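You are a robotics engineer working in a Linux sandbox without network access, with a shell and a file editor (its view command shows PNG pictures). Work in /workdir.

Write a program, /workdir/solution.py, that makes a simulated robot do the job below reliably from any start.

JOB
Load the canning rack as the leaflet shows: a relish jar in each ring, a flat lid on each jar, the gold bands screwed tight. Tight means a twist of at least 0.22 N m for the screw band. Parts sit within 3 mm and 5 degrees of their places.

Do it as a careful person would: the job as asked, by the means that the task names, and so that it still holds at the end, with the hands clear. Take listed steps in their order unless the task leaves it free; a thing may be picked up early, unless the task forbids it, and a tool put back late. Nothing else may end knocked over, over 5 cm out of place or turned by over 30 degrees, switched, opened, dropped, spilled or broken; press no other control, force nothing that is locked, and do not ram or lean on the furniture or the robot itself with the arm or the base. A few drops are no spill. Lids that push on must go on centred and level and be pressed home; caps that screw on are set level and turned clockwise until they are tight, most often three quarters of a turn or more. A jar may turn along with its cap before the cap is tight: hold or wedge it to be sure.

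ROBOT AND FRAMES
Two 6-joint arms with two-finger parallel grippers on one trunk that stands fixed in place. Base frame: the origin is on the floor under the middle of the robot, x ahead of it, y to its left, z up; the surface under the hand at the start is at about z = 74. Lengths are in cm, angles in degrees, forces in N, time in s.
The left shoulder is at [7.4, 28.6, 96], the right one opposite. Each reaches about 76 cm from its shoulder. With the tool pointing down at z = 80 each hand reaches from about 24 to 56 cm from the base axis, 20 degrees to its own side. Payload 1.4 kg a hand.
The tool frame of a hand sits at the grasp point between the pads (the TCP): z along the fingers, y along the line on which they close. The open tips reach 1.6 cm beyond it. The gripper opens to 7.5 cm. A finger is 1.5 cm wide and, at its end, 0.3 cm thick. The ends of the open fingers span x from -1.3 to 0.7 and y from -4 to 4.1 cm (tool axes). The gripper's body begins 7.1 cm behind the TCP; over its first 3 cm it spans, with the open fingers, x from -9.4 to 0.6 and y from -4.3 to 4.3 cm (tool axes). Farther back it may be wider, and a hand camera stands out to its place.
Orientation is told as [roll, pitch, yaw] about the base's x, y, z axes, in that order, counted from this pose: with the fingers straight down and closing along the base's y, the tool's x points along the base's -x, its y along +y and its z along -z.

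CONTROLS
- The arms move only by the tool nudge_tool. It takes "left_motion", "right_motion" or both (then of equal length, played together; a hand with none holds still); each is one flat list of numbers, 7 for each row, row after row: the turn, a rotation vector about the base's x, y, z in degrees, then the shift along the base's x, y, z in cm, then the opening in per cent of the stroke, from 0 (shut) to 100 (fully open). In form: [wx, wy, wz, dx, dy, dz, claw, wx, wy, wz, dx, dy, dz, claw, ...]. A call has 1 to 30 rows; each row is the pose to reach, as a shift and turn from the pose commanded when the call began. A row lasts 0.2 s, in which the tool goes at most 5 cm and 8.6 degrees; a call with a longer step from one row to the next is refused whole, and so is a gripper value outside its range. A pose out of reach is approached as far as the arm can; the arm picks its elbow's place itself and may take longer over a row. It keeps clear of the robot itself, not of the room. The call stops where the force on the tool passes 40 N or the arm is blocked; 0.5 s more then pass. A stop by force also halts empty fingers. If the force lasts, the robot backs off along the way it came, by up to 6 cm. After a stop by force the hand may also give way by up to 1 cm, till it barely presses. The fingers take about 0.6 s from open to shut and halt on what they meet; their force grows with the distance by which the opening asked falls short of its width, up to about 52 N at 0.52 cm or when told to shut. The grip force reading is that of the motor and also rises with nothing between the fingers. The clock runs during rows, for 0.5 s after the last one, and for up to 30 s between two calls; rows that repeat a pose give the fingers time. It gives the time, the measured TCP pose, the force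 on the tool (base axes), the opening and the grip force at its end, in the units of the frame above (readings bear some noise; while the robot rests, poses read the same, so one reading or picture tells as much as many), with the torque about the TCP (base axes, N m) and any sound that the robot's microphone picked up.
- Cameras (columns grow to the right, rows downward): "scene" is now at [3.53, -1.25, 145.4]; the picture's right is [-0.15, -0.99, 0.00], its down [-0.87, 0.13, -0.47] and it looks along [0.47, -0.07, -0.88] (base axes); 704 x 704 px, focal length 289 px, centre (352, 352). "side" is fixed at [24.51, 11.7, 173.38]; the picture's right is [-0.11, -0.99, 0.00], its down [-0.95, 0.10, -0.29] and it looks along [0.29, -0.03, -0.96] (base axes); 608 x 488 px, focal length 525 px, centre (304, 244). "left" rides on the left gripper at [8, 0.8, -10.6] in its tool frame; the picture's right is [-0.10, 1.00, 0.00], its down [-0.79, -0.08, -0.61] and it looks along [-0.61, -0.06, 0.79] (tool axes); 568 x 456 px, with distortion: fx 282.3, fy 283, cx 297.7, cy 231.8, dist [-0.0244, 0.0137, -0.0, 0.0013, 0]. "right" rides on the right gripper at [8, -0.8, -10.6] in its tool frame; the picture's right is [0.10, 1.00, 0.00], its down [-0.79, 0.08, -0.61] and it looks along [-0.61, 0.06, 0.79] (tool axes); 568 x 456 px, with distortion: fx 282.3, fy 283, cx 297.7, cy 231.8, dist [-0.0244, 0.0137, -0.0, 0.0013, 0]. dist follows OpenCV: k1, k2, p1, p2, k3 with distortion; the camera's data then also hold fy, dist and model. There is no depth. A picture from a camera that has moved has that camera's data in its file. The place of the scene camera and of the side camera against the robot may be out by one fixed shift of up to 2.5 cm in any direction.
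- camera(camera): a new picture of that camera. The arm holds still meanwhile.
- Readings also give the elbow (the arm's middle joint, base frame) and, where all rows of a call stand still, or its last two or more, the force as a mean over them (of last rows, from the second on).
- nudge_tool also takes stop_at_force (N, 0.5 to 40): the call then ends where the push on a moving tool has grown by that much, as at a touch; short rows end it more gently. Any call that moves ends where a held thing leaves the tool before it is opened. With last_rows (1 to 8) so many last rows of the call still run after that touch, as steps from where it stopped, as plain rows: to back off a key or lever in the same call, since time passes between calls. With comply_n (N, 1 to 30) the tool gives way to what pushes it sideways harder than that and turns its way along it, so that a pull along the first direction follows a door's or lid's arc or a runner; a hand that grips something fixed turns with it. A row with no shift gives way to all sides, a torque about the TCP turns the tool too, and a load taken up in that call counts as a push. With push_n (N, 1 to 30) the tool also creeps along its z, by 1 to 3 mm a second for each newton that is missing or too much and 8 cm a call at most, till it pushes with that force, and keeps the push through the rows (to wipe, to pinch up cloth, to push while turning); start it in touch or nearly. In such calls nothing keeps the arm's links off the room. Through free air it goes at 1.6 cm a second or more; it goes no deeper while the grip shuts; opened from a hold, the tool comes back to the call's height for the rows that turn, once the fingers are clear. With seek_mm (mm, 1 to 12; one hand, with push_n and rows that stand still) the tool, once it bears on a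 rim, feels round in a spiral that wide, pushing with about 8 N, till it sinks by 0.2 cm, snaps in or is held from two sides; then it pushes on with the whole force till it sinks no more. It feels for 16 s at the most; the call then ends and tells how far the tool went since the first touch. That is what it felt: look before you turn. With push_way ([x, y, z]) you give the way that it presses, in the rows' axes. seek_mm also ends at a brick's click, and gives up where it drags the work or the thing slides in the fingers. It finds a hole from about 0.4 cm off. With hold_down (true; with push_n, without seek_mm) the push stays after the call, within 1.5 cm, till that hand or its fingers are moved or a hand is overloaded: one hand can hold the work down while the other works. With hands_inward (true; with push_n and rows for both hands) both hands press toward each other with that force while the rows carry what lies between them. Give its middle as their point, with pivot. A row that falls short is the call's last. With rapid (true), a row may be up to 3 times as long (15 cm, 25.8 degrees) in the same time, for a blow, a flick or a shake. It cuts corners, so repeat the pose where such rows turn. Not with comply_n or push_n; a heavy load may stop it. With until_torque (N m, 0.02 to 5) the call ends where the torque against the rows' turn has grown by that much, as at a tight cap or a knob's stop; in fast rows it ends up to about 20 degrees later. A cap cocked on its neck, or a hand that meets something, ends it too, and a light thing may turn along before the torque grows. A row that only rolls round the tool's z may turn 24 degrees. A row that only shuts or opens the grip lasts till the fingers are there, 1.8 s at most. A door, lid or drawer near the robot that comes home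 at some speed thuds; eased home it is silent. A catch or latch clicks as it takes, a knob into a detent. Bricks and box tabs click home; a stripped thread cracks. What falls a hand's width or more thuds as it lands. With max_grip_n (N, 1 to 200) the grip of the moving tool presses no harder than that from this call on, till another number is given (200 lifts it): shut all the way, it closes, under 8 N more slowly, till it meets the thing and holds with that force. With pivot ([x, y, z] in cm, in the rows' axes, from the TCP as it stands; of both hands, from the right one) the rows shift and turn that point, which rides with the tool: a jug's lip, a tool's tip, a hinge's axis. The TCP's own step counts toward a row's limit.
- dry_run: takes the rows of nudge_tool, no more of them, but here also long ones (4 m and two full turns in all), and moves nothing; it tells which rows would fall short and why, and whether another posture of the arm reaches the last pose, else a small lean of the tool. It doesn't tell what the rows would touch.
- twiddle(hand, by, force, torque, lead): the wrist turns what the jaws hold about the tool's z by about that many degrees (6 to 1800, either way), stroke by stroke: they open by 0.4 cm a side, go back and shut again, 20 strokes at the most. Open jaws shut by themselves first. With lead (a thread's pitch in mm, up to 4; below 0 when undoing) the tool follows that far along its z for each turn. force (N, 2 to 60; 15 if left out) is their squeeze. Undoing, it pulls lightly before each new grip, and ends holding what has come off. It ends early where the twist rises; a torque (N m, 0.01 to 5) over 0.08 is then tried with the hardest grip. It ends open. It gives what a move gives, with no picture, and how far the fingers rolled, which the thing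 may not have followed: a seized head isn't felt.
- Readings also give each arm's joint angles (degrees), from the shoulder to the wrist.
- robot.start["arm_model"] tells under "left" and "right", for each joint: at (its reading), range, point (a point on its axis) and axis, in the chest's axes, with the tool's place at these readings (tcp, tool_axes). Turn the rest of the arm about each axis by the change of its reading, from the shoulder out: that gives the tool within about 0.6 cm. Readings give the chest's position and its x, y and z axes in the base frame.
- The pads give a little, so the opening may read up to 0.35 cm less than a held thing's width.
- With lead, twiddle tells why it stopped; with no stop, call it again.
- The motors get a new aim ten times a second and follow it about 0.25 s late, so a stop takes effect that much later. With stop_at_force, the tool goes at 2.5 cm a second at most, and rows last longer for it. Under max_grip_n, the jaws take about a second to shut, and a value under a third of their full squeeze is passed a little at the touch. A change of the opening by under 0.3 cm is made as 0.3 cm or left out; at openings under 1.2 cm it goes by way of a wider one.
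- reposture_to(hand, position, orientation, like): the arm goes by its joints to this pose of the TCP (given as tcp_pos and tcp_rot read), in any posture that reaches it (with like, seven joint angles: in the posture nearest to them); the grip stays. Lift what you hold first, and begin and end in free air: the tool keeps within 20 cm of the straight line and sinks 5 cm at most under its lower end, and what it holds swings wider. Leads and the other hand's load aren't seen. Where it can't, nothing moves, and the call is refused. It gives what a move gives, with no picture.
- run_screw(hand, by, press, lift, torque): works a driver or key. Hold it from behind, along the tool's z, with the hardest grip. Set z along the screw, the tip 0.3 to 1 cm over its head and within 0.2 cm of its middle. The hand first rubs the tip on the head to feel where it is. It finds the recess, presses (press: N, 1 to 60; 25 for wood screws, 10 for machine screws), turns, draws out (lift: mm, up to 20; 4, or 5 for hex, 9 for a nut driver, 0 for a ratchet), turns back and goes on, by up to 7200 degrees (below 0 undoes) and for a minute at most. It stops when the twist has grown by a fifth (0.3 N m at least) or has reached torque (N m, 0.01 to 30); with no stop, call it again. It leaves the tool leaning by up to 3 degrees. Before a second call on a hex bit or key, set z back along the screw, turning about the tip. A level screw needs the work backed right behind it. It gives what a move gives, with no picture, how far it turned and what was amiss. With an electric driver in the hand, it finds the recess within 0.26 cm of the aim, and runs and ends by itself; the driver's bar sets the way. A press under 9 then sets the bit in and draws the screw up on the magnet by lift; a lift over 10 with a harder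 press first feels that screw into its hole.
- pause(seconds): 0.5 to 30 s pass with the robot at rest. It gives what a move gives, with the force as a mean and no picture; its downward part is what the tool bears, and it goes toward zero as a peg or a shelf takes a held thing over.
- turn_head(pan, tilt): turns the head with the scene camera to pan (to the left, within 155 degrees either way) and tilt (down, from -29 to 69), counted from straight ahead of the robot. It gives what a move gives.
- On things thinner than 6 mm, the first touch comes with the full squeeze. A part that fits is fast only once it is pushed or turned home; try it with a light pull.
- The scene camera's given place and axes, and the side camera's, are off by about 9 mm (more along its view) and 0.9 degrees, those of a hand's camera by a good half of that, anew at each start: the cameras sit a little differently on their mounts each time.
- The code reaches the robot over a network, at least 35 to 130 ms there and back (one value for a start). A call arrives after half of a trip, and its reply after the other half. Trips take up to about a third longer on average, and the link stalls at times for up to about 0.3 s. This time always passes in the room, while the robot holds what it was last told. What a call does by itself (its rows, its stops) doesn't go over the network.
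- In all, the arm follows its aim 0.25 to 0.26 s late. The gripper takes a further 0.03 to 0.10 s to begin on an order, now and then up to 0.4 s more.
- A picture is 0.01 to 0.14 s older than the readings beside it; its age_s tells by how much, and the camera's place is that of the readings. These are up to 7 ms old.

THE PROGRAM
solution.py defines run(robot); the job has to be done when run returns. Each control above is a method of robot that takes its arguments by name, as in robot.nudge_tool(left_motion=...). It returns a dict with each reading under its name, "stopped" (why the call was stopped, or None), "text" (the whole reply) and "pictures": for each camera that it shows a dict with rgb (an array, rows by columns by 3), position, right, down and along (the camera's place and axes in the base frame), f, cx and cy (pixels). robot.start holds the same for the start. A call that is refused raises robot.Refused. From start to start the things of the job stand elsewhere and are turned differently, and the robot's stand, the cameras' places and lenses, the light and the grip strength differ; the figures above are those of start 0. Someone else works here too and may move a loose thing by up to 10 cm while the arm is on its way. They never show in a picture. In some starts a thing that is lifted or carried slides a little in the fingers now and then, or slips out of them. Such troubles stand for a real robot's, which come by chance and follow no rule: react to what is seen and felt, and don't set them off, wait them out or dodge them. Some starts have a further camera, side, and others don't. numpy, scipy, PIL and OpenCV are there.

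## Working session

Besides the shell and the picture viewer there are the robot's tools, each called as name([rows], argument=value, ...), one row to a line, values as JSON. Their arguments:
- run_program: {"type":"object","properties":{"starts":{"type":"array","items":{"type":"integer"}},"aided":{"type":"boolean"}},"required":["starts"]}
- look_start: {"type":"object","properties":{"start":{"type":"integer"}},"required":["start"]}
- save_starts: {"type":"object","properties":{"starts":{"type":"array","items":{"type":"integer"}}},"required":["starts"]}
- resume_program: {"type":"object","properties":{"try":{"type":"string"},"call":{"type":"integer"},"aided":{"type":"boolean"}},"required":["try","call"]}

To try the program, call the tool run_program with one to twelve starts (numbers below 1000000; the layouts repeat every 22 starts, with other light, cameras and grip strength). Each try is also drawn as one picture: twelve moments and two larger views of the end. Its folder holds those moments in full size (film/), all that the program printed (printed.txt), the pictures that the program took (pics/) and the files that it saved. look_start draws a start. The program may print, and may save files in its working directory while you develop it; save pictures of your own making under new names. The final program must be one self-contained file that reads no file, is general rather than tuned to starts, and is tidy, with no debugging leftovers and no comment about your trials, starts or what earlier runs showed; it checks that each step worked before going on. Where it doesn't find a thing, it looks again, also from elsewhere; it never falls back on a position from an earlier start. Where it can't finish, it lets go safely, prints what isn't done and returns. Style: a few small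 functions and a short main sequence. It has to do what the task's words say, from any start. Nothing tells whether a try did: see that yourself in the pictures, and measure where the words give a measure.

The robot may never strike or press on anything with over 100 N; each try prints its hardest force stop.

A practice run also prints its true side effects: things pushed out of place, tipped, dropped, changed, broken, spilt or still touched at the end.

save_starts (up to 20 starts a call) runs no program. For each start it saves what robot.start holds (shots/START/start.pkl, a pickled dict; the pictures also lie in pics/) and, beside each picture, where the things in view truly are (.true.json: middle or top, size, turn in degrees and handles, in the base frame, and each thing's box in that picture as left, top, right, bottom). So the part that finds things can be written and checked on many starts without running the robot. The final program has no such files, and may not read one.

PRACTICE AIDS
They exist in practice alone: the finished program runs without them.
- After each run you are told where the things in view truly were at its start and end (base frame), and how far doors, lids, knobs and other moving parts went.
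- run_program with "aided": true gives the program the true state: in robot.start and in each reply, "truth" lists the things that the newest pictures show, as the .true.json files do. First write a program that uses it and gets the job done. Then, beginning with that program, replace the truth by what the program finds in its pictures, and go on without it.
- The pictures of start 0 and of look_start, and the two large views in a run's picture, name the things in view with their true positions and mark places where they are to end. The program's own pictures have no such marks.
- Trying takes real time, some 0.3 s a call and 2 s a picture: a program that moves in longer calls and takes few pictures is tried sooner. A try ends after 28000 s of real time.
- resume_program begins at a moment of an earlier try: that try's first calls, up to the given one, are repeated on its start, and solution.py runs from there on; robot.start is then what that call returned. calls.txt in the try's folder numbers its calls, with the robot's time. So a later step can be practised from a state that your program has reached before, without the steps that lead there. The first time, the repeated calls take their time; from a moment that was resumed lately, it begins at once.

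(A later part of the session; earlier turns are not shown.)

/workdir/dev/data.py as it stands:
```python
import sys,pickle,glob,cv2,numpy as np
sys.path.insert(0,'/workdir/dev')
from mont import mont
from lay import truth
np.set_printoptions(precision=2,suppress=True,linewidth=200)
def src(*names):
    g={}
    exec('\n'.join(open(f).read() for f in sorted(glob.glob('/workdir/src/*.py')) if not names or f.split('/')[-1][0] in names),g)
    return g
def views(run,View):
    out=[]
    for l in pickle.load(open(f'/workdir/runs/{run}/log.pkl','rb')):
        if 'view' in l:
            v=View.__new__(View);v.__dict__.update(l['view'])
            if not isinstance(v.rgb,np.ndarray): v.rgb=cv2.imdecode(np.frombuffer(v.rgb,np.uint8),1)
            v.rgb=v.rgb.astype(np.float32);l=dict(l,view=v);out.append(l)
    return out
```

```bash
cd /workdir; sed -n 331,800p src/g_skills.py
```

```text
def load_next(head, arms, bench):
    """Takes the next part to its place on the rack, or nearer if it is out of easy reach."""
    kind = KINDS[min(bench.held)]
    if not bench.loose[kind]:
        survey(head, arms, bench, kind)
    reaches = [min(span(bench.ring(ring), arm.shoulder) for arm in arms) for ring in range(4)]
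    if bench.held == [1, 1, 1, 1] and max(reaches) > 58 and span(bench.centre, bench.home[0]) < 3:
        return slide_rack(arms, bench, *place_to_tighten(arms, bench, np.argmax(reaches)))
    index, plan, ring = next_move(arms, bench, kind)
    arm = plan.arm
    park(arms[arms[0] is arm], bench)
    foot = find_again(bench, kind, bench.loose[kind][index], plan)
    if foot is None:
        return
    plan, seat = plan_for(arm, bench, kind, foot, ring)
    pick_up(bench, kind, foot, plan)
    if seat is None:
        return set_down(arm, bench)
    bench.focus = ring
    {"jar": seat_jar, "lid": seat_lid, "band": seat_band}[kind](arm, bench, ring, seat)
    bench.held[ring], bench.focus = bench.held[ring] + 1, None


# ---------------------------------------------------------------- tightening

def face_band(bench, plan, guess):
    """Looks over the other jars at a band and stands off it with the open hand; returns where it sits."""
    arm, (point, axes) = plan.arm, stand_off(plan, guess)
    arm.jaws(plan.grip.claw)
    travel(arm, bench, point + UP * 5, axes, rest=3)
    foot = refit(arm.look(), "band", guess, 1.5)
    arm.move(*stand_off(plan, foot), speed=6)
    return foot


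def face_jar(bench, plan, guess):
    """Brings the open hand in from far back to stand off a closed jar; returns where that stands."""
    arm, (point, axes) = plan.arm, stand_off(plan, guess)
    backs, turns = point - np.outer([6.5, 4.5, 2.5, 0], axes[:, 2]), np.array([axes] * 4)
    free = np.minimum(arm.reaches(backs, turns), bench.clearance(backs, turns, plan.grip.claw, guess) - 0.5) > 0
    arm.jaws(plan.grip.claw)
    travel(arm, bench, backs[np.argmax(free | [0, 0, 0, 1])], axes)
    arm.move(point, speed=6, rest=2)
    arm.settle(0.25)
    return refit(arm.look(), "closed", guess, 1.5, 0.4)


def twist_band(plan, foot):
    """One short stroke on a band, step by step; returns the twist met, or None if the jaws shut on the other hand."""
    arm, headings, twist = plan.arm, plan.heading + np.array([6.5, 4.5, 1.5, -1.5, -4.5]), None
    swing(arm, foot, TURN, plan.pitch, plan.heading + wrap(heading_of(arm.goal[1]) - plan.heading), headings[0], speed=4)
    swing(arm, foot, TURN, plan.pitch, *headings[:2], speed=2, rest=2)
    idle = arm.twist
    arm.jaws(0, TURN.force)
    if arm.width < TURN.width - 0.4:
        raise Trouble("the turning hand has no proper hold")
    if arm.width < TURN.width + 0.25:
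        for start, end in zip(headings[1:], headings[2:]):
            swing(arm, foot, TURN, plan.pitch, start, end, speed=2, rest=2)
            twist = arm.twist - idle
            if twist > TIGHT:
                break
    arm.jaws(TURN.claw)
    return twist


def tighten(bench, ring, hold, turn):
    """One hand holds the jar while the other, facing it, turns the band till two strokes in a row find it tight."""
    park(turn.arm, bench)
    view_rack(hold.arm, bench)
    park(hold.arm, bench)
    band = face_band(bench, turn, bench.ring(ring) + UP * SEAT["band"])
    grasp(hold, face_jar(bench, hold, bench.ring(ring)))
    approach(turn, band)
    firm = 0
    for _ in range(50):
        twist = twist_band(turn, band)
        if twist is None:
            band = band - spin(turn.heading) @ [0.22, 0, 0]
        else:
            firm = firm + 1 if twist > TIGHT else 0
        if firm == 2:
            break
    for plan in (turn, hold):
        let_go(plan.arm, plan.grip.claw)
        park(plan.arm, bench)
    if firm < 2:
        raise Trouble("the band does not get tight")


def view_rack(arm, bench):
    """A picture of the rack from above, from which its pose is taken."""
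    for swing in (0, 45, -45, 90):
        view = look_down(arm, bench, bench.centre, arm.bearing(bench.centre) + swing * arm.side, 12, 26)
        if bench.sight(view):
            return view
    raise Trouble("the rack is not where it should be")


def slide_rack(arms, bench, centre, yaw):
    """Slides the rack over the table by a handle, in as many holds as that takes."""
    for _ in range(6):
        if span(centre, bench.centre) < 1.5 and abs(wrap(yaw - bench.yaw)) < 6:
            return
        plan, end, route = way_to_slide(arms, route_to(bench, centre, yaw))
        arm, facing = plan.arm, plan.heading - bench.yaw
        park(arms[arms[0] is arm], bench)
        arm.jaws(HANDLE.claw)
        view_rack(arm, bench)
        plan = plan._replace(heading=bench.yaw + facing)
        travel(arm, bench, *stand_off(plan, bench.handle(end)))
        arm.settle(0.2)
        grasp(plan, bench.handle(end))
        turns = [aim(stop.yaw + facing, plan.pitch) for stop in route]
        try:
            arm.follow([(hand_at(stop.handle(end), HANDLE, axes), axes) for stop, axes in zip(route, turns)][1:], speed=3, rest=2)
            arm.settle(0.6)
        finally:
            point, axes = arm.pose
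            bench.yaw += wrap(heading_of(axes) - facing - bench.yaw)
            bench.centre = bench.centre + (point + axes @ HANDLE.pad - bench.handle(end)) * [1, 1, 0]
        arm.relax()
        let_go(arm, HANDLE.claw)
        view_rack(arm, bench)
        park(arm, bench)


def tighten_next(arms, bench):
    """Tightens the band that the hands get at best; if they get at none, slides the rack to where they do."""
    ways = {ring: way_to_tighten(arms, bench, ring) for ring in range(4) if bench.held[ring] == 3}
    ring = min(ways, key=lambda ring: ways[ring][0].cost)
    if ways[ring][0].cost > 11:
        farthest = max(ways, key=lambda ring: sum(span(bench.ring(ring), arm.shoulder) for arm in arms))
        return slide_rack(arms, bench, *place_to_tighten(arms, bench, farthest))
    tighten(bench, ring, *ways[ring])
    bench.held[ring] = 4


# ---------------------------------------------------------------- the job

def prepare(head, arms):
    """Clears the view, finds the rack and learns the errors of the arms and the head."""
    for arm in arms:
        arm.move(PARK * [1, arm.side, 1], aim(0, 10), speed=18)
    centre, yaw = learn_arms(arms, Bench(*head.find_rack()))
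    view, seen = head.find_rack()
    if span(centre, seen) > 7:
        raise Trouble("the rack has moved")
    head.error = centre - seen
    view.point += head.error
    return Bench(view, centre, yaw)


def shift_jar(arms, bench, top, shift):
    """Grips a closed jar by its band and shifts it a little within its ring."""
    plan = cheapest(ways_to_hold(arms, bench, top, [BAND]).values())
    arm = plan.arm
    park(arms[arms[0] is arm], bench)
    arm.jaws(BAND.claw)
    travel(arm, bench, *stand_off(plan, top), rest=2)
    arm.settle(0.25)
    grasp(plan, refit(arm.look(), "band", top, 1.5))
    arm.move(arm.goal[0] + shift, speed=1, rest=2)
    arm.settle(0.08)
    let_go(arm, BAND.claw)


def nearest_arm(arms, bench):
    """The arm that is nearer to the rack, with the other one parked."""
    arm, other = sorted(arms, key=lambda arm: span(bench.centre, arm.shoulder))
    park(other, bench)
    return arm


def centre_jars(arms, bench):
    """Sees to it that each jar stands in the middle of its ring."""
    for within in (0.19, 0.19, 0.21, 0.23):
        view = view_rack(nearest_arm(arms, bench), bench)
        places = [bench.ring(ring) + UP * SEAT["band"] for ring in range(4)]
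        tops = [refit_level(view, "band", place, 0.6) for place in places]
        astray = [(top, place - top) for top, place in zip(tops, places) if span(top, place) > within]
        if not astray:
            return
        for top, shift in astray:
            shift_jar(arms, bench, top, shift)


def read_ring(arm, bench, ring):
    """How many of jar, lid and band a ring holds, seen from above."""
    foot = bench.ring(ring)
    view = look_down(arm, bench, foot + UP * SEAT["lid"], arm.bearing(foot), 15, 16)
    shown = [likeness(view, kind, grid(foot + UP * SEAT[kind], 0.8, 0.2)).max() > SHOWN[kind] for kind in KINDS]
    if not any(shown):
        return 0
    return 1 if uncovered(view, foot + UP * SEAT["lid"]) else 2 + shown[2]


def recover(head, arms, bench):
    """After trouble: puts down what is held, takes the hands away and sees how things stand."""
    for arm in sorted(arms, key=lambda arm: -arm.pose[0][2]):
        arm.relax()
        if arm.load and arm.width > 4:
            arm.hop()
            set_down(arm, bench)
        elif span(arm.goal[0], PARK * [1, arm.side, 1]) > 3:
            arm.jaws(min(arm.width / 0.075 + 25, 94))
            arm.load = None
            arm.hop()
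        park(arm, bench)
    arm = nearest_arm(arms, bench)
    view_rack(arm, bench)
    if bench.focus is not None:
        bench.held[bench.focus], bench.focus = read_ring(arm, bench, bench.focus), None
    if min(bench.held) < 3:
        survey(head, arms, bench, KINDS[min(bench.held)])


def work(head, arms, bench):
    """Does what is left of the job."""
    for _ in range(30):
        if min(bench.held) < 3:
            load_next(head, arms, bench)
        elif min(bench.held) < 4:
            tighten_next(arms, bench)
    if min(bench.held) < 4:
        raise Trouble("the work makes no headway")
    home, bench.home = bench.home, None
    if home and (span(home[0], bench.centre) > 3 or abs(wrap(home[1] - bench.yaw)) > 15):
        slide_rack(arms, bench, *home)
    centre_jars(arms, bench)
    for arm in arms:
        park(arm, bench)


def run(robot):
    head, arms, bench = Head(robot), [Arm(robot, name) for name in SIDE], None
    for _ in range(12):
        try:
            if bench:
                recover(head, arms, bench)
            bench = bench or prepare(head, arms)
            return work(head, arms, bench)
        except (Trouble, robot.Refused) as trouble:
            print(trouble)
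```

```bash
cd /workdir; cat src/b_vision.py src/c_rack.py
```

```text
# ---------------------------------------------------------------- finding the parts

# Stretches of each outline: where, radius, height, and whether the kind's colour lies inside (1) or outside (-1).
OUTLINES = {
    "jar": [("far", 2.16, 6.6, 1), ("sides", 2.61, (1.5, 5), 1), ("near", 2.6, 0.75, 0.4), ("far", 2.48, 7.8, 0),
            ("near", 2.16, 6.62, 0), ("near", 2.25, 7.77, 0), ("sides", 2.95, (0.5, 5.5), 0), ("near", 2.92, 0.2, 0)],
    "body": [("sides", 2.6, (0.8, 5.5), 1), ("near", 2.57, 0.77, 0.4), ("sides", 2.94, (0.5, 3), 0),
             ("sides", 2.95, (3, 5.6), 0), ("near", 2.2, 6.6, 0), ("near", 2.96, 5.64, 0), ("near", 2.92, 0.12, 0)],
    "lid": [("far", 2.56, 0.3, 1), ("near", 2.56, 0.2, 1), ("far", 2.09, 0.33, 0), ("far", 1.95, 0.14, 0)],
    "band": [("far", 2.83, 1.38, 1), ("near", 2.93, 0, 1), ("near", 2.1, 1.38, -1), ("far", 2.07, 1.38, 0),
             ("near", 2.88, 1.35, 0), ("sides", 2.08, 1.38, 0)],
    "closed": [("sides", 2.6, (0.8, 5.5), 1), ("near", 2.57, 0.77, 0.4), ("sides", 2.94, (0.5, 3), 0),
               ("sides", 2.95, (3, 5.6), 0), ("near", 2.96, 5.64, 0), ("near", 2.92, 0.12, 0), ("near", 2.9, 6.7, 0),
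               ("near", 2.84, 8.08, 0), ("sides", 2.88, (6.8, 8), 0)],
    "rack": [("far", 10.95, 0, 1), ("near", 10.95, 0, 1)]}
COLOUR = {"jar": 0, "body": 0, "closed": 0, "band": 1, "lid": 2, "rack": 2}
LEAST = {"jar": 0.38, "band": 0.33, "lid": 0.55, "rack": 0.42}
SHOWN = {"jar": 0.3, "band": 0.45, "lid": 0.46}
SHARP = {"jar": 0.25, "body": 0.25, "closed": 0.25, "band": 0.35, "lid": 0.35}


def colour_marks(logs):
    """Per pixel, how much it looks like relish, like gold and like bare metal or paper."""
    red, green, blue = logs
    bright = np.percentile(red, 90)
    lit = (red > bright - 0.7) & (red < 5.54)
    tint = green - 0.61 * red - 0.39 * blue
    tint -= np.median(tint[lit])
    warmth = red - blue - min(np.percentile((red - blue)[lit], 3), 0.25)
    gold = np.clip(tint / 0.22, 0, 1) * np.clip((red - green - 0.12) / 0.12, 0, 1)
    relish = np.clip(abs(tint) / 0.15, 0, 1) * np.clip(1 - 2 * gold * (warmth > 1), 0, 1)
    shine = cv2.morphologyEx(blue, cv2.MORPH_CLOSE, np.ones((5, 5))) - bright
    pale = np.clip((0.36 - warmth) / 0.2, 0, 1) * np.clip((shine + 0.9) / 0.35, 0, 1)
    return np.dstack([relish, gold, pale]).astype(np.float32)


def edge_marks(logs):
    """Per pixel, how much an edge stands out from its surroundings, with twice the angle of its normal."""
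    tones = np.dstack([logs[1], 1.5 * (logs[0] - logs[2])])
    slopes = (cv2.Sobel(tones, -1, 1, 0) + 1j * cv2.Sobel(tones, -1, 0, 1)) / 8
    size = np.linalg.norm(slopes, axis=2) + 1e-6
    edges = (slopes ** 2).sum(2) / size / (0.4 * size + cv2.GaussianBlur(size, (0, 0), 2.5) + 0.012)
    return np.dstack([edges.real, edges.imag]).astype(np.float32)


def astride(view, stretch, centres, reach):
    """Pixels just inside and just outside one stretch of an outline, stood at each centre."""
    part, radius, height, _ = stretch
    step, toward = np.linspace(-1, 1, 20), view.point - centres
    tangent = np.arccos(np.minimum(radius / span(view.point, centres), 0.9))[:, None]
    angle = {"near": 1.4 * step, "far": np.pi + 1.55 * step, "sides": tangent * np.sign(step)}[part]
    angle = np.arctan2(toward[:, 1:2], toward[:, :1]) + angle
    outward = np.stack([np.cos(angle), np.sin(angle), 0 * angle], axis=-1)
    points = centres[:, None] + outward * radius + UP * np.interp(abs(step), [0, 1], np.broadcast_to(height, 2))[:, None]
    normal = np.cross(UP if part == "sides" else np.cross(UP, outward), points - view.point)
    normal *= np.sign((normal * outward).sum(-1, keepdims=True)) / np.linalg.norm(normal, axis=-1, keepdims=True)
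    return view.project(points - reach * normal), view.project(points + reach * normal)


def presence(view, kind, centres):
    """How fully the colour of a kind fills its outline and stops there."""
    colour, total = np.ascontiguousarray(view.marks[..., COLOUR[kind]]), 0
    for stretch in OUTLINES[kind]:
        if stretch[3]:
            inner, outer = astride(view, stretch, centres, np.sign(stretch[3]) * (0.9 if kind == "rack" else 0.45))
            fill = lookup(colour, inner) - (1.7 if COLOUR[kind] == 2 else 1) * lookup(colour, outer)
            total += abs(stretch[3]) * np.nan_to_num(fill).mean(1)
    return total / sum(abs(stretch[3]) for stretch in OUTLINES[kind])


def match(view, kind, centres, blur=0):
    """How well the edges of the picture run along the outline of a kind."""
    edges, total = cv2.GaussianBlur(view.edges, (0, 0), blur) if blur else view.edges, 0
    for stretch in OUTLINES[kind]:
        inner, outer = astride(view, stretch, centres, 0.01)
        normal = (outer - inner) @ [1, 1j]
        total += np.nan_to_num((lookup(edges, inner / 2 + outer / 2) @ [1, -1j] * (normal / abs(normal)) ** 2).real).mean(1)
    return total / len(OUTLINES[kind])


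def grid(centre, radius, step, axes=np.eye(3)):
    offsets = np.mgrid[-radius:radius + 1e-6:step, -radius:radius + 1e-6:step, 0:1].reshape(3, -1).T
    return centre + offsets[np.linalg.norm(offsets, axis=1) < radius + 1e-6] @ axes


def likeness(view, kind, centres):
    """A forgiving score for a kind standing at each centre."""
    return match(view, kind, centres, 1.3) + 0.5 * presence(view, kind, centres)


def polish(view, kind, best, guess, spread):
    """Climbs from best to where the outline matches most sharply, without straying far from guess."""
    ray = (best - view.point) / np.linalg.norm(best - view.point)
    across = np.cross(ray, UP) / np.linalg.norm(ray[:2])
    steps = np.mgrid[-2:3, -2:3, -2:3].reshape(3, -1).T @ [3 * ray, across, np.cross(ray, across)]
    for step, blur in ((0.08, 1), (0.05, 0.7), (0.03, 0), (0.02, 0)):
        centres = best + steps * step
        scores = match(view, kind, centres, blur) - 0.01 * (((centres - guess) / spread) ** 2).sum(1)
        weights = np.exp((scores - scores.max()) / 0.005)
        best = weights @ centres / weights.sum()
    return best, scores.max()


def fit(view, kind, guess, radius, doubt=0.3):
    """The foot of a part within radius of guess, whose height is in doubt by so much, and how clearly it shows."""
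    centres, found = grid(guess, radius, 0.15), []
    scores = likeness(view, kind, centres)
    for _ in range(4):
        best = centres[np.argmax(scores)]
        scores[span(centres, best) < 0.35] = -1
        found.append(polish(view, kind, best, guess, [radius, radius, doubt]))
    return max(found, key=lambda pair: pair[1])


def uncovered(view, mouth):
    """Whether the relish shows in the mouth of a jar."""
    return np.nanmean(view.sample(view.marks, grid(mouth, 1.7, 0.2))[:, 0]) > 0.25


def blank(view, foot, radius, height):
    """Takes the pixels of an upright cylinder out of the view's marks."""
    outline = view.project(foot + np.vstack([circle(16) * radius + UP * z for z in (0, height)]))
    for marks in (view.marks, view.edges):
        cv2.fillConvexPoly(marks, cv2.convexHull(outline.astype(np.int32)), (0, 0, 0))


def spot(view, kind, centres, count):
    """Up to count places where a kind shows, clearest first; each is blanked once it is found."""
    found, centres, judge = [], centres[view.shows(centres)], likeness if kind == "lid" else presence
    while len(found) < count and len(centres):
        scores = np.concatenate([judge(view, kind, some) for some in np.array_split(centres, len(centres) // 4000 + 1)])
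        if scores.max() < LEAST[kind]:
            break
        best = centres[np.argmax(scores)]
        found.append(best if kind == "rack" else fit(view, kind, best, 0.8, 0.03)[0])
        blank(view, best, SIZE[kind][0], min(SIZE[kind][1], 6))
        centres = centres[(scores > LEAST[kind] / 2) & (span(centres, best) > 4.5)]
    return found


def read_table(view, centre):
    """Cells of the table that show wood, paper, and paper that stands up; the rack at centre tells what white is."""
    red, _, blue = np.log(cv2.GaussianBlur(view.rgb, (0, 0), 1) + 8).transpose(2, 0, 1)
    warmth = view.sample(red - blue, CELLS) - np.percentile(view.sample(red - blue, grid(centre, 9, 0.5)), 30)
    away = span(CELLS, centre)
    brown = warmth > 0.78 * np.nanpercentile(warmth[abs(away - 15) < 2], 70)
    white = (warmth < 0.23) & (view.sample(red, CELLS) > np.percentile(red, 90) - 0.8)
    white &= (away > 13) & (CELLS[..., 0] > LEDGE[0] + 4)
    wood, paper, standing = np.zeros((3, *away.shape), np.uint8)
    for mask in (brown, white):
        solid = cv2.morphologyEx(mask.astype(np.uint8), cv2.MORPH_OPEN, np.ones((3, 3)))
        for contour in cv2.findContours(solid, cv2.RETR_EXTERNAL, cv2.CHAIN_APPROX_NONE)[0]:
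            if cv2.contourArea(contour) > 300:
                upright = mask is white and CELLS[contour[:, 0, 1], 0, 0].max() > 85
                cv2.fillPoly(standing if upright else paper if mask is white else wood, [contour], 1)
                if upright:
                    cv2.fillConvexPoly(standing, cv2.convexHull(contour), 1)
    return wood > 0, paper + standing > 0, standing > 0


# ---------------------------------------------------------------- the rack and the fingers as landmarks

def largest_blob(mask):
    _, labels, stats, _ = cv2.connectedComponentsWithStats(mask.astype(np.uint8))
    return np.nonzero(labels == 1 + np.argmax(stats[1:, 4]))


def finger_apexes(red):
    """Pixels of the two open fingertips, dark against a bright background."""
    red = cv2.GaussianBlur(red, (0, 0), 0.7)
    apexes = []
    for left, lean in ((170, 0.35), (320, -0.45)):
        area = red[150:300, left:left + 120]
        level = 0.65 * np.percentile(area[-30:], 20) + 0.35 * np.median(area[:50])
        v, u = largest_blob(cv2.morphologyEx((area < level).astype(np.uint8), cv2.MORPH_OPEN, np.ones((3, 3))))
        top = np.argmin(v - lean * u)
        u, v = u[top] + left, v[top] + 150
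        zoom = cv2.resize(red[v - 8:v + 9, u - 8:u + 9], None, fx=8, fy=8, interpolation=cv2.INTER_CUBIC)
        b, a = largest_blob(zoom < np.percentile(zoom, [8, 60]).mean())
        end = b - lean * a < (b - lean * a).min() + 16
        apexes.append([u - 8.5 + (a[end].mean() + 0.5) / 8, v - 8.5 + (b[end].mean() + 0.5) / 8])
    return np.array(apexes)


def dark_dots(view):
    grey = cv2.GaussianBlur(view.rgb.mean(2), (0, 0), 0.6)
    paper = cv2.morphologyEx(grey, cv2.MORPH_CLOSE, cv2.getStructuringElement(cv2.MORPH_ELLIPSE, (17, 17)))
    _, _, stats, centres = cv2.connectedComponentsWithStats((grey < 0.55 * paper).astype(np.uint8))
    width, height, area = stats[:, 2:].T
    round_ = (area > 0.45 * width * height) & (np.maximum(width, height) < 2.8 * np.minimum(width, height))
    return centres[(area >= 4) & (area < 260) & round_]


def index_dots(flat):
    """Whole lattice indices of the plate's dots, grown outward from a regular patch."""
    gaps, near = cKDTree(flat).query(flat, 5)
    pitch = np.median(gaps[:, 1:3])
    steps = (flat[near[:, 1:]] - flat[:, None]) @ [1, 1j]
    regular = abs(abs(steps) / pitch - 1) < 0.15
    turn = np.angle((steps[regular] ** 4).sum()) / 4
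    seeds = flat[regular.all(1)]
    if not len(seeds) or not 0.7 < pitch / DOT_PITCH < 1.4:
        return None
    seed = seeds[np.argmin(np.linalg.norm(seeds - seeds.mean(0), axis=1))]
    index = (flat - seed) @ spin(np.degrees(turn))[:2, :2] / pitch
    for radius, slack in ((2.3, 0.25), (3.5, 0.25), (5, 0.2), (7, 0.2), (10, 0.15), (20, 0.13), (20, 0.13)):
        whole = np.round(index)
        keep = (np.linalg.norm(index - whole, axis=1) < slack) & (np.linalg.norm(whole, axis=1) < radius)
        warp = cv2.findHomography(flat[keep], whole[keep])[0] if keep.sum() > 5 else None
        if warp is None:
            return None
        index = cv2.perspectiveTransform(flat[None], warp)[0]
    return whole, keep, seed, np.degrees(turn)


def fit_camera(view, points, pixels):
    point, axes = view.point, view.axes

    def misses(change):
        view.point, view.axes = point + change[:3], rot(change[3:]) @ axes
        return (view.project(points) - pixels).ravel()

    return np.median(abs(misses(least_squares(misses, np.zeros(6), loss="soft_l1", f_scale=0.5).x)))


def sight_rack(view, centre, yaw):
    """The camera's pose in the frame of the rack, from the dots and the rim of its plate, or None."""
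    pixels = dark_dots(view)
    flat = view.on_level(pixels, PLATE)[:, :2]
    near = np.linalg.norm(flat - centre[:2], axis=1) < 16
    lattice = index_dots(flat[near]) if near.sum() > 25 else None
    if lattice is None or lattice[1].sum() < 25:
        return None
    whole, keep, seed, turn = lattice
    frame = spin(yaw + wrap(turn - yaw, 90))
    dots = np.c_[whole[keep] * DOT_PITCH, np.zeros(keep.sum())] @ spin(turn).T @ frame
    local = copy.copy(view)
    local.point, local.axes = (view.point - [*seed, PLATE]) @ frame, frame.T @ view.axes
    fit_camera(local, dots, pixels[near][keep])
    red, blue = view.rgb[..., 0], view.rgb[..., 2]
    warmth = np.where(red > 60, (red - blue) / (red + blue + 20), np.nan)
    middles = (np.mgrid[-7:8, -7:8, 0:1].reshape(3, -1).T + np.round(dots.mean(0) / DOT_PITCH)) * DOT_PITCH
    inner, outer = (local.sample(warmth, middles[:, None] + circle(90) * radius) for radius in (10.5, 11.3))
    stray = (np.linalg.norm(dots - middles[:, None], axis=2) > 11).sum(1)
    foreseen = span(middles, local.point + local.axes @ view.axes.T @ (centre - view.point)) < 0.7
    middle = middles[np.argmax(np.nansum(np.clip(outer - inner, -0.2, 0.2), axis=1) - 0.2 * stray + 1.5 * foreseen)]
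    local.point = local.point - middle
    inside = np.linalg.norm(dots - middle, axis=1) < 10
    if inside.sum() < 20 or fit_camera(local, (dots - middle)[inside], pixels[near][keep][inside]) > 0.6:
        return None
    return local.point, local.axes


def handle_marks(view, centre, yaw):
    """How clearly a picture shows the bars of the handles toward yaw and opposite it, grey against the wood."""
    warmth = np.log(view.rgb[..., 0] + 8) - np.log(view.rgb[..., 2] + 8)
    bars = centre + np.array([[(x, y, 4.3) for y in np.linspace(-2, 2, 12)] for x in (11.25, -11.25)]) @ spin(yaw).T
    across = np.cross(spin(yaw)[:, 1], bars - view.point)
    across /= np.linalg.norm(across, axis=-1, keepdims=True)
    bar, *sides = (view.sample(warmth, bars + across * shift) for shift in (0, 0.45, -0.45))
    return np.nansum(np.clip(np.minimum(*sides) - bar, 0, 1))
```

```bash
cd /workdir; cat dev/dbg.py; cat dev/sum.sh dev/ctx.sh; cat dev/mock.py | head -150; ls runs | tail -20
```

```text
import pickle, traceback, sys, time
np.set_printoptions(precision=2,suppress=True,linewidth=200)
_f=open('out.txt','w');LOG=[];TRUTH=[];CLOCK=[0,0];KNOWN={};STATE={}
NAMES={'jar':'relish jar','lid':'flat lid','band':'screw band','rack':'canning rack'}
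def log(*a): _print(f'{CLOCK[1]}',*a,file=_f,flush=True)
_print=print
class Spy:
    def __init__(s,robot): s.r=robot;s.start=robot.start;s.Refused=robot.Refused
    def __getattr__(s,n):
        def call(**k):
            r=getattr(s.r,n)(**k);CLOCK[1]+=1
            if 'time_s' in r: CLOCK[0]=r['time_s']
            if 'truth' in r and r['truth']: TRUTH[:]=r['truth']
            extra=[l for l in r['text'].split('\n') if l and not l.startswith(('left_','right_','time_s','chest','head','stops so far')) and 'joints allow' not in l and not('leant on' in l and STATE.update(leant=STATE.get('leant',0)+1)or STATE.get('leant',0)>4 and 'leant on' in l)]
            if n=='nudge_tool' and (r['stopped'] or extra): log('   !!',r['stopped'],*extra)
            return r
        return call
def keep(view,tag,**kw):
    d={k:v for k,v in view.__dict__.items() if k not in('marks','rgb','logs','edges')};d['rgb']=cv2.imencode('.png',view.rgb.astype(np.uint8))[1].tobytes()
    view.index=len(LOG);LOG.append(dict(tag=tag,view=d,truth=list(TRUTH),call=CLOCK[1],fits=[],**kw))
def dump():
    if sys.exc_info()[0]: traceback.print_exc(file=_f)
    pickle.dump(LOG,open('log.pkl','wb'));pickle.dump(STATE.get('lags'),open('lags.pkl','wb'))
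def true_of(kind,p,T=None):
    T=[t for t in (TRUTH if T is None else T) if t['name']==NAMES[kind]]
    if not T: return None
    t=dict(min(T,key=lambda t:np.linalg.norm(np.array(t['centre'])-UP*SIZE[kind][1]/2-p)));t['foot']=np.array(t['centre'])-UP*({'jar':3.9,'lid':.15,'band':.7,'rack':1.8}[kind]);return t
def ps(p): return f'{p.arm.name[0]}{"N" if p.grip is NECK else ""} p{p.pitch} h{p.heading:.0f} c{p.cost:.1f}' if p else None
def stack(ring):
    b=STATE['bench'];r=true_of('rack',UP);o=''
    if not r: return 'no rack'
    y=b.yaw+wrap(r['yaw']-b.yaw,90);c=r['foot']+spin(y+90*ring)@RING;base=c
    for k in KINDS:
        t=true_of(k,c+UP*SEAT[k])
        if t and span(t['foot'],c)<4: o+=f" {k} {t['foot']-base*[1,1,0]-UP*(PLATE+SEAT[k])} y{t['yaw']:.0f} t{t['tilt']}";base=t['foot'] if k=='jar' else base
    return o+f" rack {r['foot'][:2]} {r['yaw']:.0f}"
def hook(name,before=None,after=None,cls=None):
    f=getattr(cls,name) if cls else globals()[name]
    def g(*a,**k):
        if before: before(*a,**k)
        r=f(*a,**k)
        if after: after(r,*a,**k)
        return r
    setattr(cls,name,g) if cls else globals().__setitem__(name,g)
def caller2(): return [f.name for f in traceback.extract_stack() if f.name not in('g','caller2','_fit','<genexpr>','refit')][-1]
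def caller():
    return '/'.join([f.name for f in traceback.extract_stack() if f.name not in('g','caller','<lambda>','look','look_down','run','<listcomp>','<module>','load_next')][-1:])
hook('look',after=lambda v,a:keep(v,caller(),arm=a.name,load=a.load and a.load[:2],rack=STATE.get('bench') and (STATE['bench'].centre,STATE['bench'].yaw,list(STATE['bench'].held))),cls=Arm)
hook('look',after=lambda v,a:keep(v,'scene'),cls=Head)
def _fit(r,view,kind,guess,radius,doubt=.3):
    if hasattr(view,'index'): LOG[view.index]['fits'].append((kind,guess,radius,doubt,*r))
    if (doubt!=.03 or radius!=.8):
        t=true_of(kind.replace('body','jar').replace('closed','jar'),r[0]);caller2()!='find_load' and log(f'   fit#{view.index} {kind} moved {r[0]-guess} s{r[1]:.2f}',(f"err {r[0]-t['foot']} t{t['tilt']}" if t else ''))
hook('fit',after=_fit)
def _sight(r,b,v):
    t=true_of('rack',UP);'bench' in STATE and log(f'   sight#{v.index}',bool(r),(f"err {b.centre-t['foot']} {wrap(b.yaw-t['yaw'],180):.1f}" if t else ''))
hook('sight',after=_sight,cls=Bench)
def _note(r,v,b,c):
    o='';STATE['notes']=STATE.get('notes',0)+1
    if STATE['notes']>MAX_NOTES: raise SystemError('too many looks')
    for k in KINDS:
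        for f in r[k]:
            t=true_of(k,f);o+=f' {k[0]}({f[0]:.0f},{f[1]:.0f})'+(f"{span(f,t['foot']):.1f}" if t else '?')
    log(f' note#{v.index}',o,[len(b.loose[k]) for k in KINDS])
hook('note_parts',after=_note)
hook('calibrate',after=lambda r,arms,c:log('cal',r[0],round(r[1]),r[2],*[a.mount for a in arms]))
def _prep(b,h,arms):
    STATE.update(bench=b,head=h,arms=arms);t=true_of('rack',UP);log('bench',b.centre,round(b.yaw),'head',h.error,t and (t['foot'],t['yaw']))
hook('prepare',after=_prep)
hook('next_move',after=lambda r,arms,b,k:log('NEXT',k,b.loose[k][r[0]],ps(r[1]),'ring',r[2]))
hook('plan_for',after=lambda r,*a:log(' plan',ps(r[0]),'->',ps(r[1])))
hook('shut',after=lambda r,a,g:log(f'   shut w{a.width} trim{a.trim[:3]}'))
hook('bring_over',after=lambda r,a,b,ring,ax:(STATE.update(ring=ring),log('   over: held',a.load[1],'target-ring',r-b.ring(ring))))
hook('lower',after=lambda r,a,f,g:a.load[0]=='jar' and log('   low',stack(STATE['ring'])))
for n in('seat_jar','seat_lid','seat_band'): hook(n,after=lambda r,a,b,ring,p:log(' SEATED',stack(ring)))
hook('swing',after=lambda r,a,f,g,p,s,e,**k:s>e and (log(f'   step {s-e:.0f} w{rotvec(a.pose[1]@a.goal[1].T)[2]:.1f} tw{a.twist}') if g is TURN else log(f'   swing {s-e:.0f} miss {a.pose[0]-a.goal[0]} tw{a.twist}',stack(STATE['ring']))))
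hook('tighten',before=lambda b,ring,h,t:(STATE.update(ring=ring),log('TIGHTEN',ring,ps(h),ps(t))),after=lambda r,b,ring,h,t:log(' TIGHT',stack(ring)))
hook('face_band',after=lambda r,b,p,f:log('   faced',r-f))
hook('face_jar',after=lambda r,b,p,f:log('   faced',r-f))
hook('twist_band',after=lambda r,p,f:log('   stroke',r if r is None else round(r,2),p.arm.width,stack(STATE['ring'])))
hook('feel_round',after=lambda x,a,r,p:log(f'   felt lag{lag(a):.2f} r{r} p{p:.1f}',stack(STATE['ring'])))
hook('uncovered',after=lambda r,v,m:log('   relish',np.nanmean(v.sample(v.marks,grid(m,1.7,.2))[:,0]).round(2)))
hook('way_to_slide',after=lambda r,arms,route:log('SLIDE',ps(r[0]),r[1],route[0].centre,round(route[0].yaw),'->',r[2][-1].centre,round(r[2][-1].yaw)))
hook('start_band',after=lambda r,a,f:log(f'   started lag{lag(a):.2f}',stack(STATE['ring'])))
hook('line_up',before=lambda a,f,g:log(f'   line_up lag{lag(a):.2f}'),after=lambda r,a,f,g:log('   lined',stack(STATE['ring'])))
def _rg(top): return int(np.argmin([span(top,STATE['bench'].ring(i)) for i in range(4)]))
hook('shift_jar',before=lambda arms,b,t,s:log('CENTRE',_rg(t),s,stack(_rg(t))),after=lambda r,arms,b,t,s:log('  centred',stack(_rg(t))))
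hook('view_rack',after=lambda v,a,b:log('  rings',b.held,*[np.array([likeness(v,k,grid(b.ring(i)+UP*SEAT[k],.8,.2)).max() for k in KINDS]) for i in range(4)]))
hook('recover',after=lambda r,h,a,b:log('RECOVERED',b.held))
hook('free_spot',after=lambda r,*a:log(' SETDOWN',*r))
def _follow(r,a,path,**k):
    m=a.pose[0]-a.goal[0];STATE.setdefault('lags',[]).append((a.name,a.load and a.load[0],a.goal[0],m,a.trim.copy(),k,a.reply[a.name+'_wrist_force']))
    if np.linalg.norm(m)>1.5: log('   lag',m,a.load and a.load[0],k)
hook('follow',after=_follow,cls=Arm)
def _back(*a):
    log('TROUBLE',sys.exc_info()[1],'@',[f.name for f in traceback.extract_tb(sys.exc_info()[2]) if f.name!='g'][1:]);STATE['n']=STATE.get('n',0)+1
    if STATE['n']>MAX_TROUBLE: raise SystemError('too much trouble') from None
print=_back
MAX_TROUBLE=5;MAX_NOTES=50;SAVED={}
def _save(*a):
    h,arms,b=STATE['head'],STATE['arms'],STATE['bench']
    SAVED[CLOCK[1]]=pickle.dumps((h.error,[{k:v for k,v in a.__dict__.items() if k not in('robot','reply','sightings','load')} for a in arms],b.__dict__));pickle.dump(SAVED,open('states.pkl','wb'));log('STEP',b.held)
hook('load_next',before=_save);hook('centre_jars',before=_save);hook('tighten_next',before=_save)
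_run=run
def run(robot):
    t0=time.time()
    try:
        robot=Spy(robot);_run(robot)
    except SystemError as e: log('GAVEUP',e)
    except Exception: traceback.print_exc(file=_f)
    finally:
        try:
            if 'head' in STATE:
                STATE['head'].look()
                for i in range(4): log('END',i,STATE['bench'].held[i],stack(i))
        finally: log('real',round(time.time()-t0));dump()
# sum.sh RUNPREFIX : troubles and errors of each start
for d in /workdir/runs/$1_start*; do echo "== ${d##*/} $(grep ' real ' $d/out.txt)"; grep -a "^[0-9]* TROUBLE\|^[0-9]*    !!\|^[A-Za-z]*Error" $d/out.txt | grep -v "too much\|stops so far" | sed "s/'//g;s/work, //;s/load_next, //" | cut -c1-${2:-170}; done
# ctx.sh RUN_START PATTERN BEFORE AFTER [nth]
f=$(ls -d /workdir/runs/$1*)/out.txt; n=$(grep -an "$2" $f | sed -n "${5:-1}p" | cut -d: -f1); sed -n "$((n-$3>0?n-$3:1)),$((n+$4))p" $f | grep -av "STEP\|rings" | sed 's/ rack \[.*//; s/  */ /g; s/\[ /[/g; s/ \]/]/g' | cut -c1-${W:-150}
"""Offline run of the whole program against a kinematic stand-in: mock.py [-v] [-f SEED] STARTS"""
from data import *
import time,traceback,types,faulthandler,os
if os.environ.get("HANG"): faulthandler.dump_traceback_later(int(os.environ["HANG"]),exit=True)
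import sim
G=src();globals().update(G)
NAMES=sim.NAMES
args=sys.argv[1:];V='-v' in args;FAULT='-f' in args
class Refused(Exception): pass
class World:
    Refused=Refused
    def __init__(w,s):
        w.start=pickle.load(open(f'/workdir/shots/{s%22}/start.pkl','rb'));w.t=0;w.calls=0;w.rng=np.random.default_rng(s)
        sim.Bench=Bench;sim.View=View;sim.Arm=Arm
        arms,b=sim.setup(s%22);w.parts=[dict(kind=k,foot=f.copy(),ring=None,turn=0,hand=None) for k in KINDS for f in b.loose[k]]
        while sum(p['kind']=='jar' for p in w.parts)<4: w.parts.append(dict(kind='jar',foot=np.array([42.,62,74]),ring=None,turn=0,hand=None))
        w.pegs=list(b.pegs);b.loose={k:[] for k in KINDS};b.pegs=[];w.bench=b;w.true=copy.copy(b);w.true.held=[0]*4
        w.pose={a.name:a.read for a in arms};w.width={n:7.5 for n in SIDE};w.hold={n:None for n in SIDE};w.tw={n:0 for n in SIDE};w.events=[];w.bumps={}
    def foot(w,p): return p['foot'] if p['ring'] is None else w.true.ring(p['ring'])+UP*SEAT[p['kind']]
    def reply(w,stopped=None,text=''):
        r=dict(stopped=stopped,text=text,time_s=w.t)
        for n,(p,a) in w.pose.items(): r.update({n+'_tcp_pos':list(p),n+'_tcp_rot':Rotation.from_matrix(a@DOWN).as_euler('xyz',degrees=True),n+'_grip_width':w.width[n],n+'_moment':[0,0,w.tw[n]],n+'_wrist_force':[0,0,0]})
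        return r
    def drop(w,n):
        p=w.hold[n][0];w.hold[n]=None
        if p=='rack' or p['ring'] is not None: return
        p['hand']=None
        for i in range(4):
            if span(p['foot'],w.true.ring(i))<.6 and w.true.held[i]==KINDS.index(p['kind']): p['ring']=i;w.true.held[i]+=1;return
        if span(p['foot'],w.true.centre)<14: p['foot']=w.true.centre+(p['foot']-w.true.centre)*15/span(p['foot'],w.true.centre)
        p['foot']=p['foot']*[1,1,0]+UP*TABLE
    def bump(w,n,p,a,claw):
        b=w.true;b.loose={k:[q['foot'] for q in w.parts if q['kind']==k and q['ring'] is None and not q['hand']] for k in KINDS};b.pegs=w.pegs
        near=min([w.foot(q) for q in w.parts if not q['hand']],key=lambda f:span(f,p))
        c=b.clearance(p[None],a,max(w.width[n]/.075,5),near if span(near,p)<6 else None)[0]
        if c<-.1 and w.width[n]>3.5:
            k=[f.name for f in traceback.extract_stack()];k='/'.join(x for x in k[k.index('work')+1:-4]) if 'work' in k else 'x';w.bumps[k]=round(min(c,w.bumps.get(k,0)),1)
    def nudge_tool(w,max_grip_n=None,**k):
        (n,rows),=k.items();n=n.split('_')[0];rows=np.reshape(rows,(-1,7));P,A=w.pose[n];w.calls+=1;w.t+=.7
        assert len(rows)<=30 and np.isfinite(rows).all()
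        if not(0<=rows[:,6].min() and rows[:,6].max()<=100): raise Refused('claw')
        for row in rows:
            p,a=P+row[3:6],rot(row[:3])@A;p0,a0=w.pose[n];w.t+=.2
            if np.linalg.norm(p-p0)>5 or np.linalg.norm(rotvec(a@a0.T))>8.6: raise Refused(f'step {p-p0} {rotvec(a@a0.T)}')
            j,slack=inverse(SIDE[n],p,a)
            if slack<-.3 or (abs(j[2:])>LIMITS+12).any(): return w.reply(None,f'out of reach {j} {slack}')
            w.pose[n]=p,a;w.bump(n,p,a,row[6]);w.tw[n]=0
            if w.hold[n]:
                q,rel,h=w.hold[n]
                if q=='rack': w.true.centre=(p+a@rel)*[1,1,0]+UP*PLATE;w.true.yaw+=wrap(heading_of(a)-heading_of(a0))
                elif q['ring'] is None:
                    q['foot']=p+a@rel
                    if FAULT and w.rng.random()<.0015: w.events.append('slip '+q['kind']);w.drop(n);w.width[n]=0;return w.reply('slipped')
                if q!='rack' and q['kind']=='band' and (q['ring'] is not None or q['foot'][2]<PLATE+7.4 and span(q['foot'],w.true.centre)<8):
                    q['turn']-=wrap(heading_of(a)-heading_of(a0));w.tw[n]=.5*(q['turn']>452 and wrap(heading_of(a)-h)<-5)
            if row[6]==0 and w.width[n]>0 and not w.hold[n]:
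                pad=p+a@[0,0,1.1];w.width[n]=0
                for q in sorted(w.parts,key=lambda q:'band lid jar'.index(q['kind'])):
                    f=w.foot(q)
                    if span(f,pad)<1.6 and -.6<pad[2]-f[2]<SIZE[q['kind']][1]+.6:
                        w.hold[n]=q,(f-p)@a,heading_of(a);q['hand']=n if q['ring'] is None else None
                        w.width[n]={'jar':5.3 if pad[2]-f[2]>6.5 else 5.8,'lid':5.05,'band':5.7}[q['kind']];break
                else:
                    if min(span(w.true.handle(e),p) for e in(0,180))<1.5: w.hold[n]='rack',(w.true.centre-p)@a,0;w.width[n]=.3
            elif row[6]>0:
                w.width[n]=row[6]*.075
                if w.hold[n]: w.drop(n)
        if FAULT and w.rng.random()<.01:
            free=[q for q in w.parts if q['ring'] is None and not q['hand'] and q['kind']!='lid']
            if free:
                q=min(free,key=lambda q:span(q['foot'],w.pose[n][0]));f=q['foot']+spin(w.rng.uniform(0,360))@[6,0,0]
                if span(f,w.true.centre)>15 and all(span(f,o['foot'])>8 for o in w.parts if o is not q) and w.true.table[int(f[0]),int(f[1])+75]>4: q['foot']=f;w.events.append('moved '+q['kind'])
        return w.reply()
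def picture(p,a,size,f):
    return View(dict(rgb=np.zeros((*size,1)),position=p,right=a[:,0],down=a[:,1],along=a[:,2],f=f,cx=size[1]/2,cy=size[0]/2))
def install(w):
    def look(arm):
        v=picture(UP,np.eye(3),(456,568),282);v.read=w.pose[arm.name];return arm.locate(v)
    def feet(v,kind): return [w.foot(q) for q in w.parts if q['kind']==kind.replace('body','jar').replace('closed','jar') and v.shows(w.foot(q)+UP*SIZE[q['kind']][1]/2)]
    def fit(v,kind,guess,radius,doubt=.3):
        F=[f for f in feet(v,kind) if span(f,guess)<radius+.3 and abs(f[2]-guess[2])<1]
        return (F[0]+w.rng.normal(0,.02,3),.6) if F else (guess,.05)
    def spot(v,kind,cells,count):
        return [f+w.rng.normal(0,.1,3)*[1,1,0] for f in feet(v,kind) if len(cells) and np.linalg.norm(cells-f,axis=1).min()<.7 and span(f,w.true.centre)>9][:count]
    def prepare(head,arms):
        for arm in arms: arm.move(PARK*[1,arm.side,1],aim(0,10),speed=18)
        w.bench.home=w.bench.centre,w.bench.yaw;return w.bench
    def sight_rack(v,c,yaw):
        if v.shows(grid(w.true.centre,10,1.4)).sum()<25: return None
        R=spin(yaw+wrap(w.true.yaw-yaw,90));return (v.point-w.true.centre)@R,R.T@v.axes
    Arm.look=look;Arm.lead=lambda s,p,a:(setattr(s,'aimed',(p,a)),(p,a))[1];Head.look=lambda s:picture(np.array([3.5,0,145]),np.array([[0,-1,0],[-.87,0,-.5],[.5,0,-.87]]).T,(704,704),200)
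    def say(*a):
        tb=sys.exc_info()[2];w.events.append(' '.join(map(str,a))+(' @'+'/'.join(f.name for f in traceback.extract_tb(tb)[2:]) if tb else ''))
    G.update(uncovered=lambda v,m:not any(q['kind']=='lid' and span(w.foot(q),m)<2 for q in w.parts),wind_up=lambda a:w.tw[a.name]*6,lag=lambda a:-.7 if a.press>0 else max(0,TABLE-w.hold[a.name][0]['foot'][2]) if w.hold[a.name] else 0,fit=fit,spot=spot,prepare=prepare,sight_rack=sight_rack,blank=lambda *a:0,print=say,likeness=lambda v,k,c:np.array([fit(v,k,c.mean(0),.8)[1]]))
    for n in('way_to_slide','free_spot'):
        def g(*a,n=n):
            r=globals()[n](*a);w.events.append('relay' if n=='free_spot' else f'slide{r[0].arm.name[0]}{r[0].pitch}({span(r[2][0].centre,r[2][-1].centre):.0f},{r[2][-1].yaw-r[2][0].yaw:.0f})');return r
        G[n]=g
if __name__=='__main__':
  for s in [int(a) for a in args if a.isdigit()]:
    t0=time.time();w=World(s);install(w)
    try: G['run'](w)
    except Exception: traceback.print_exc(limit=-4)
    ev=[k+f' x{n}'*(n>1) for k,n in [(k,len(list(g))) for k,g in itertools.groupby(w.events)]]
    print(s,'OK' if w.bench.held==[4]*4 and w.true.held==[3]*4 else 'FAIL',w.bench.held,w.true.held,f'{w.t:.0f}s {w.calls} calls cpu {time.time()-t0:.0f} home {span(w.true.centre,sim.setup(s%22)[1].centre):.0f}',' | '.join(ev),w.bumps,flush=True)
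036_start54
036_start55
036_start57
037_start44
037_start45
037_start46
037_start48
037_start49
037_start51
037_start52
037_start57
038_start48
039_start58
039_start59
039_start60
039_start61
039_start62
039_start63
039_start64
039_start65
```

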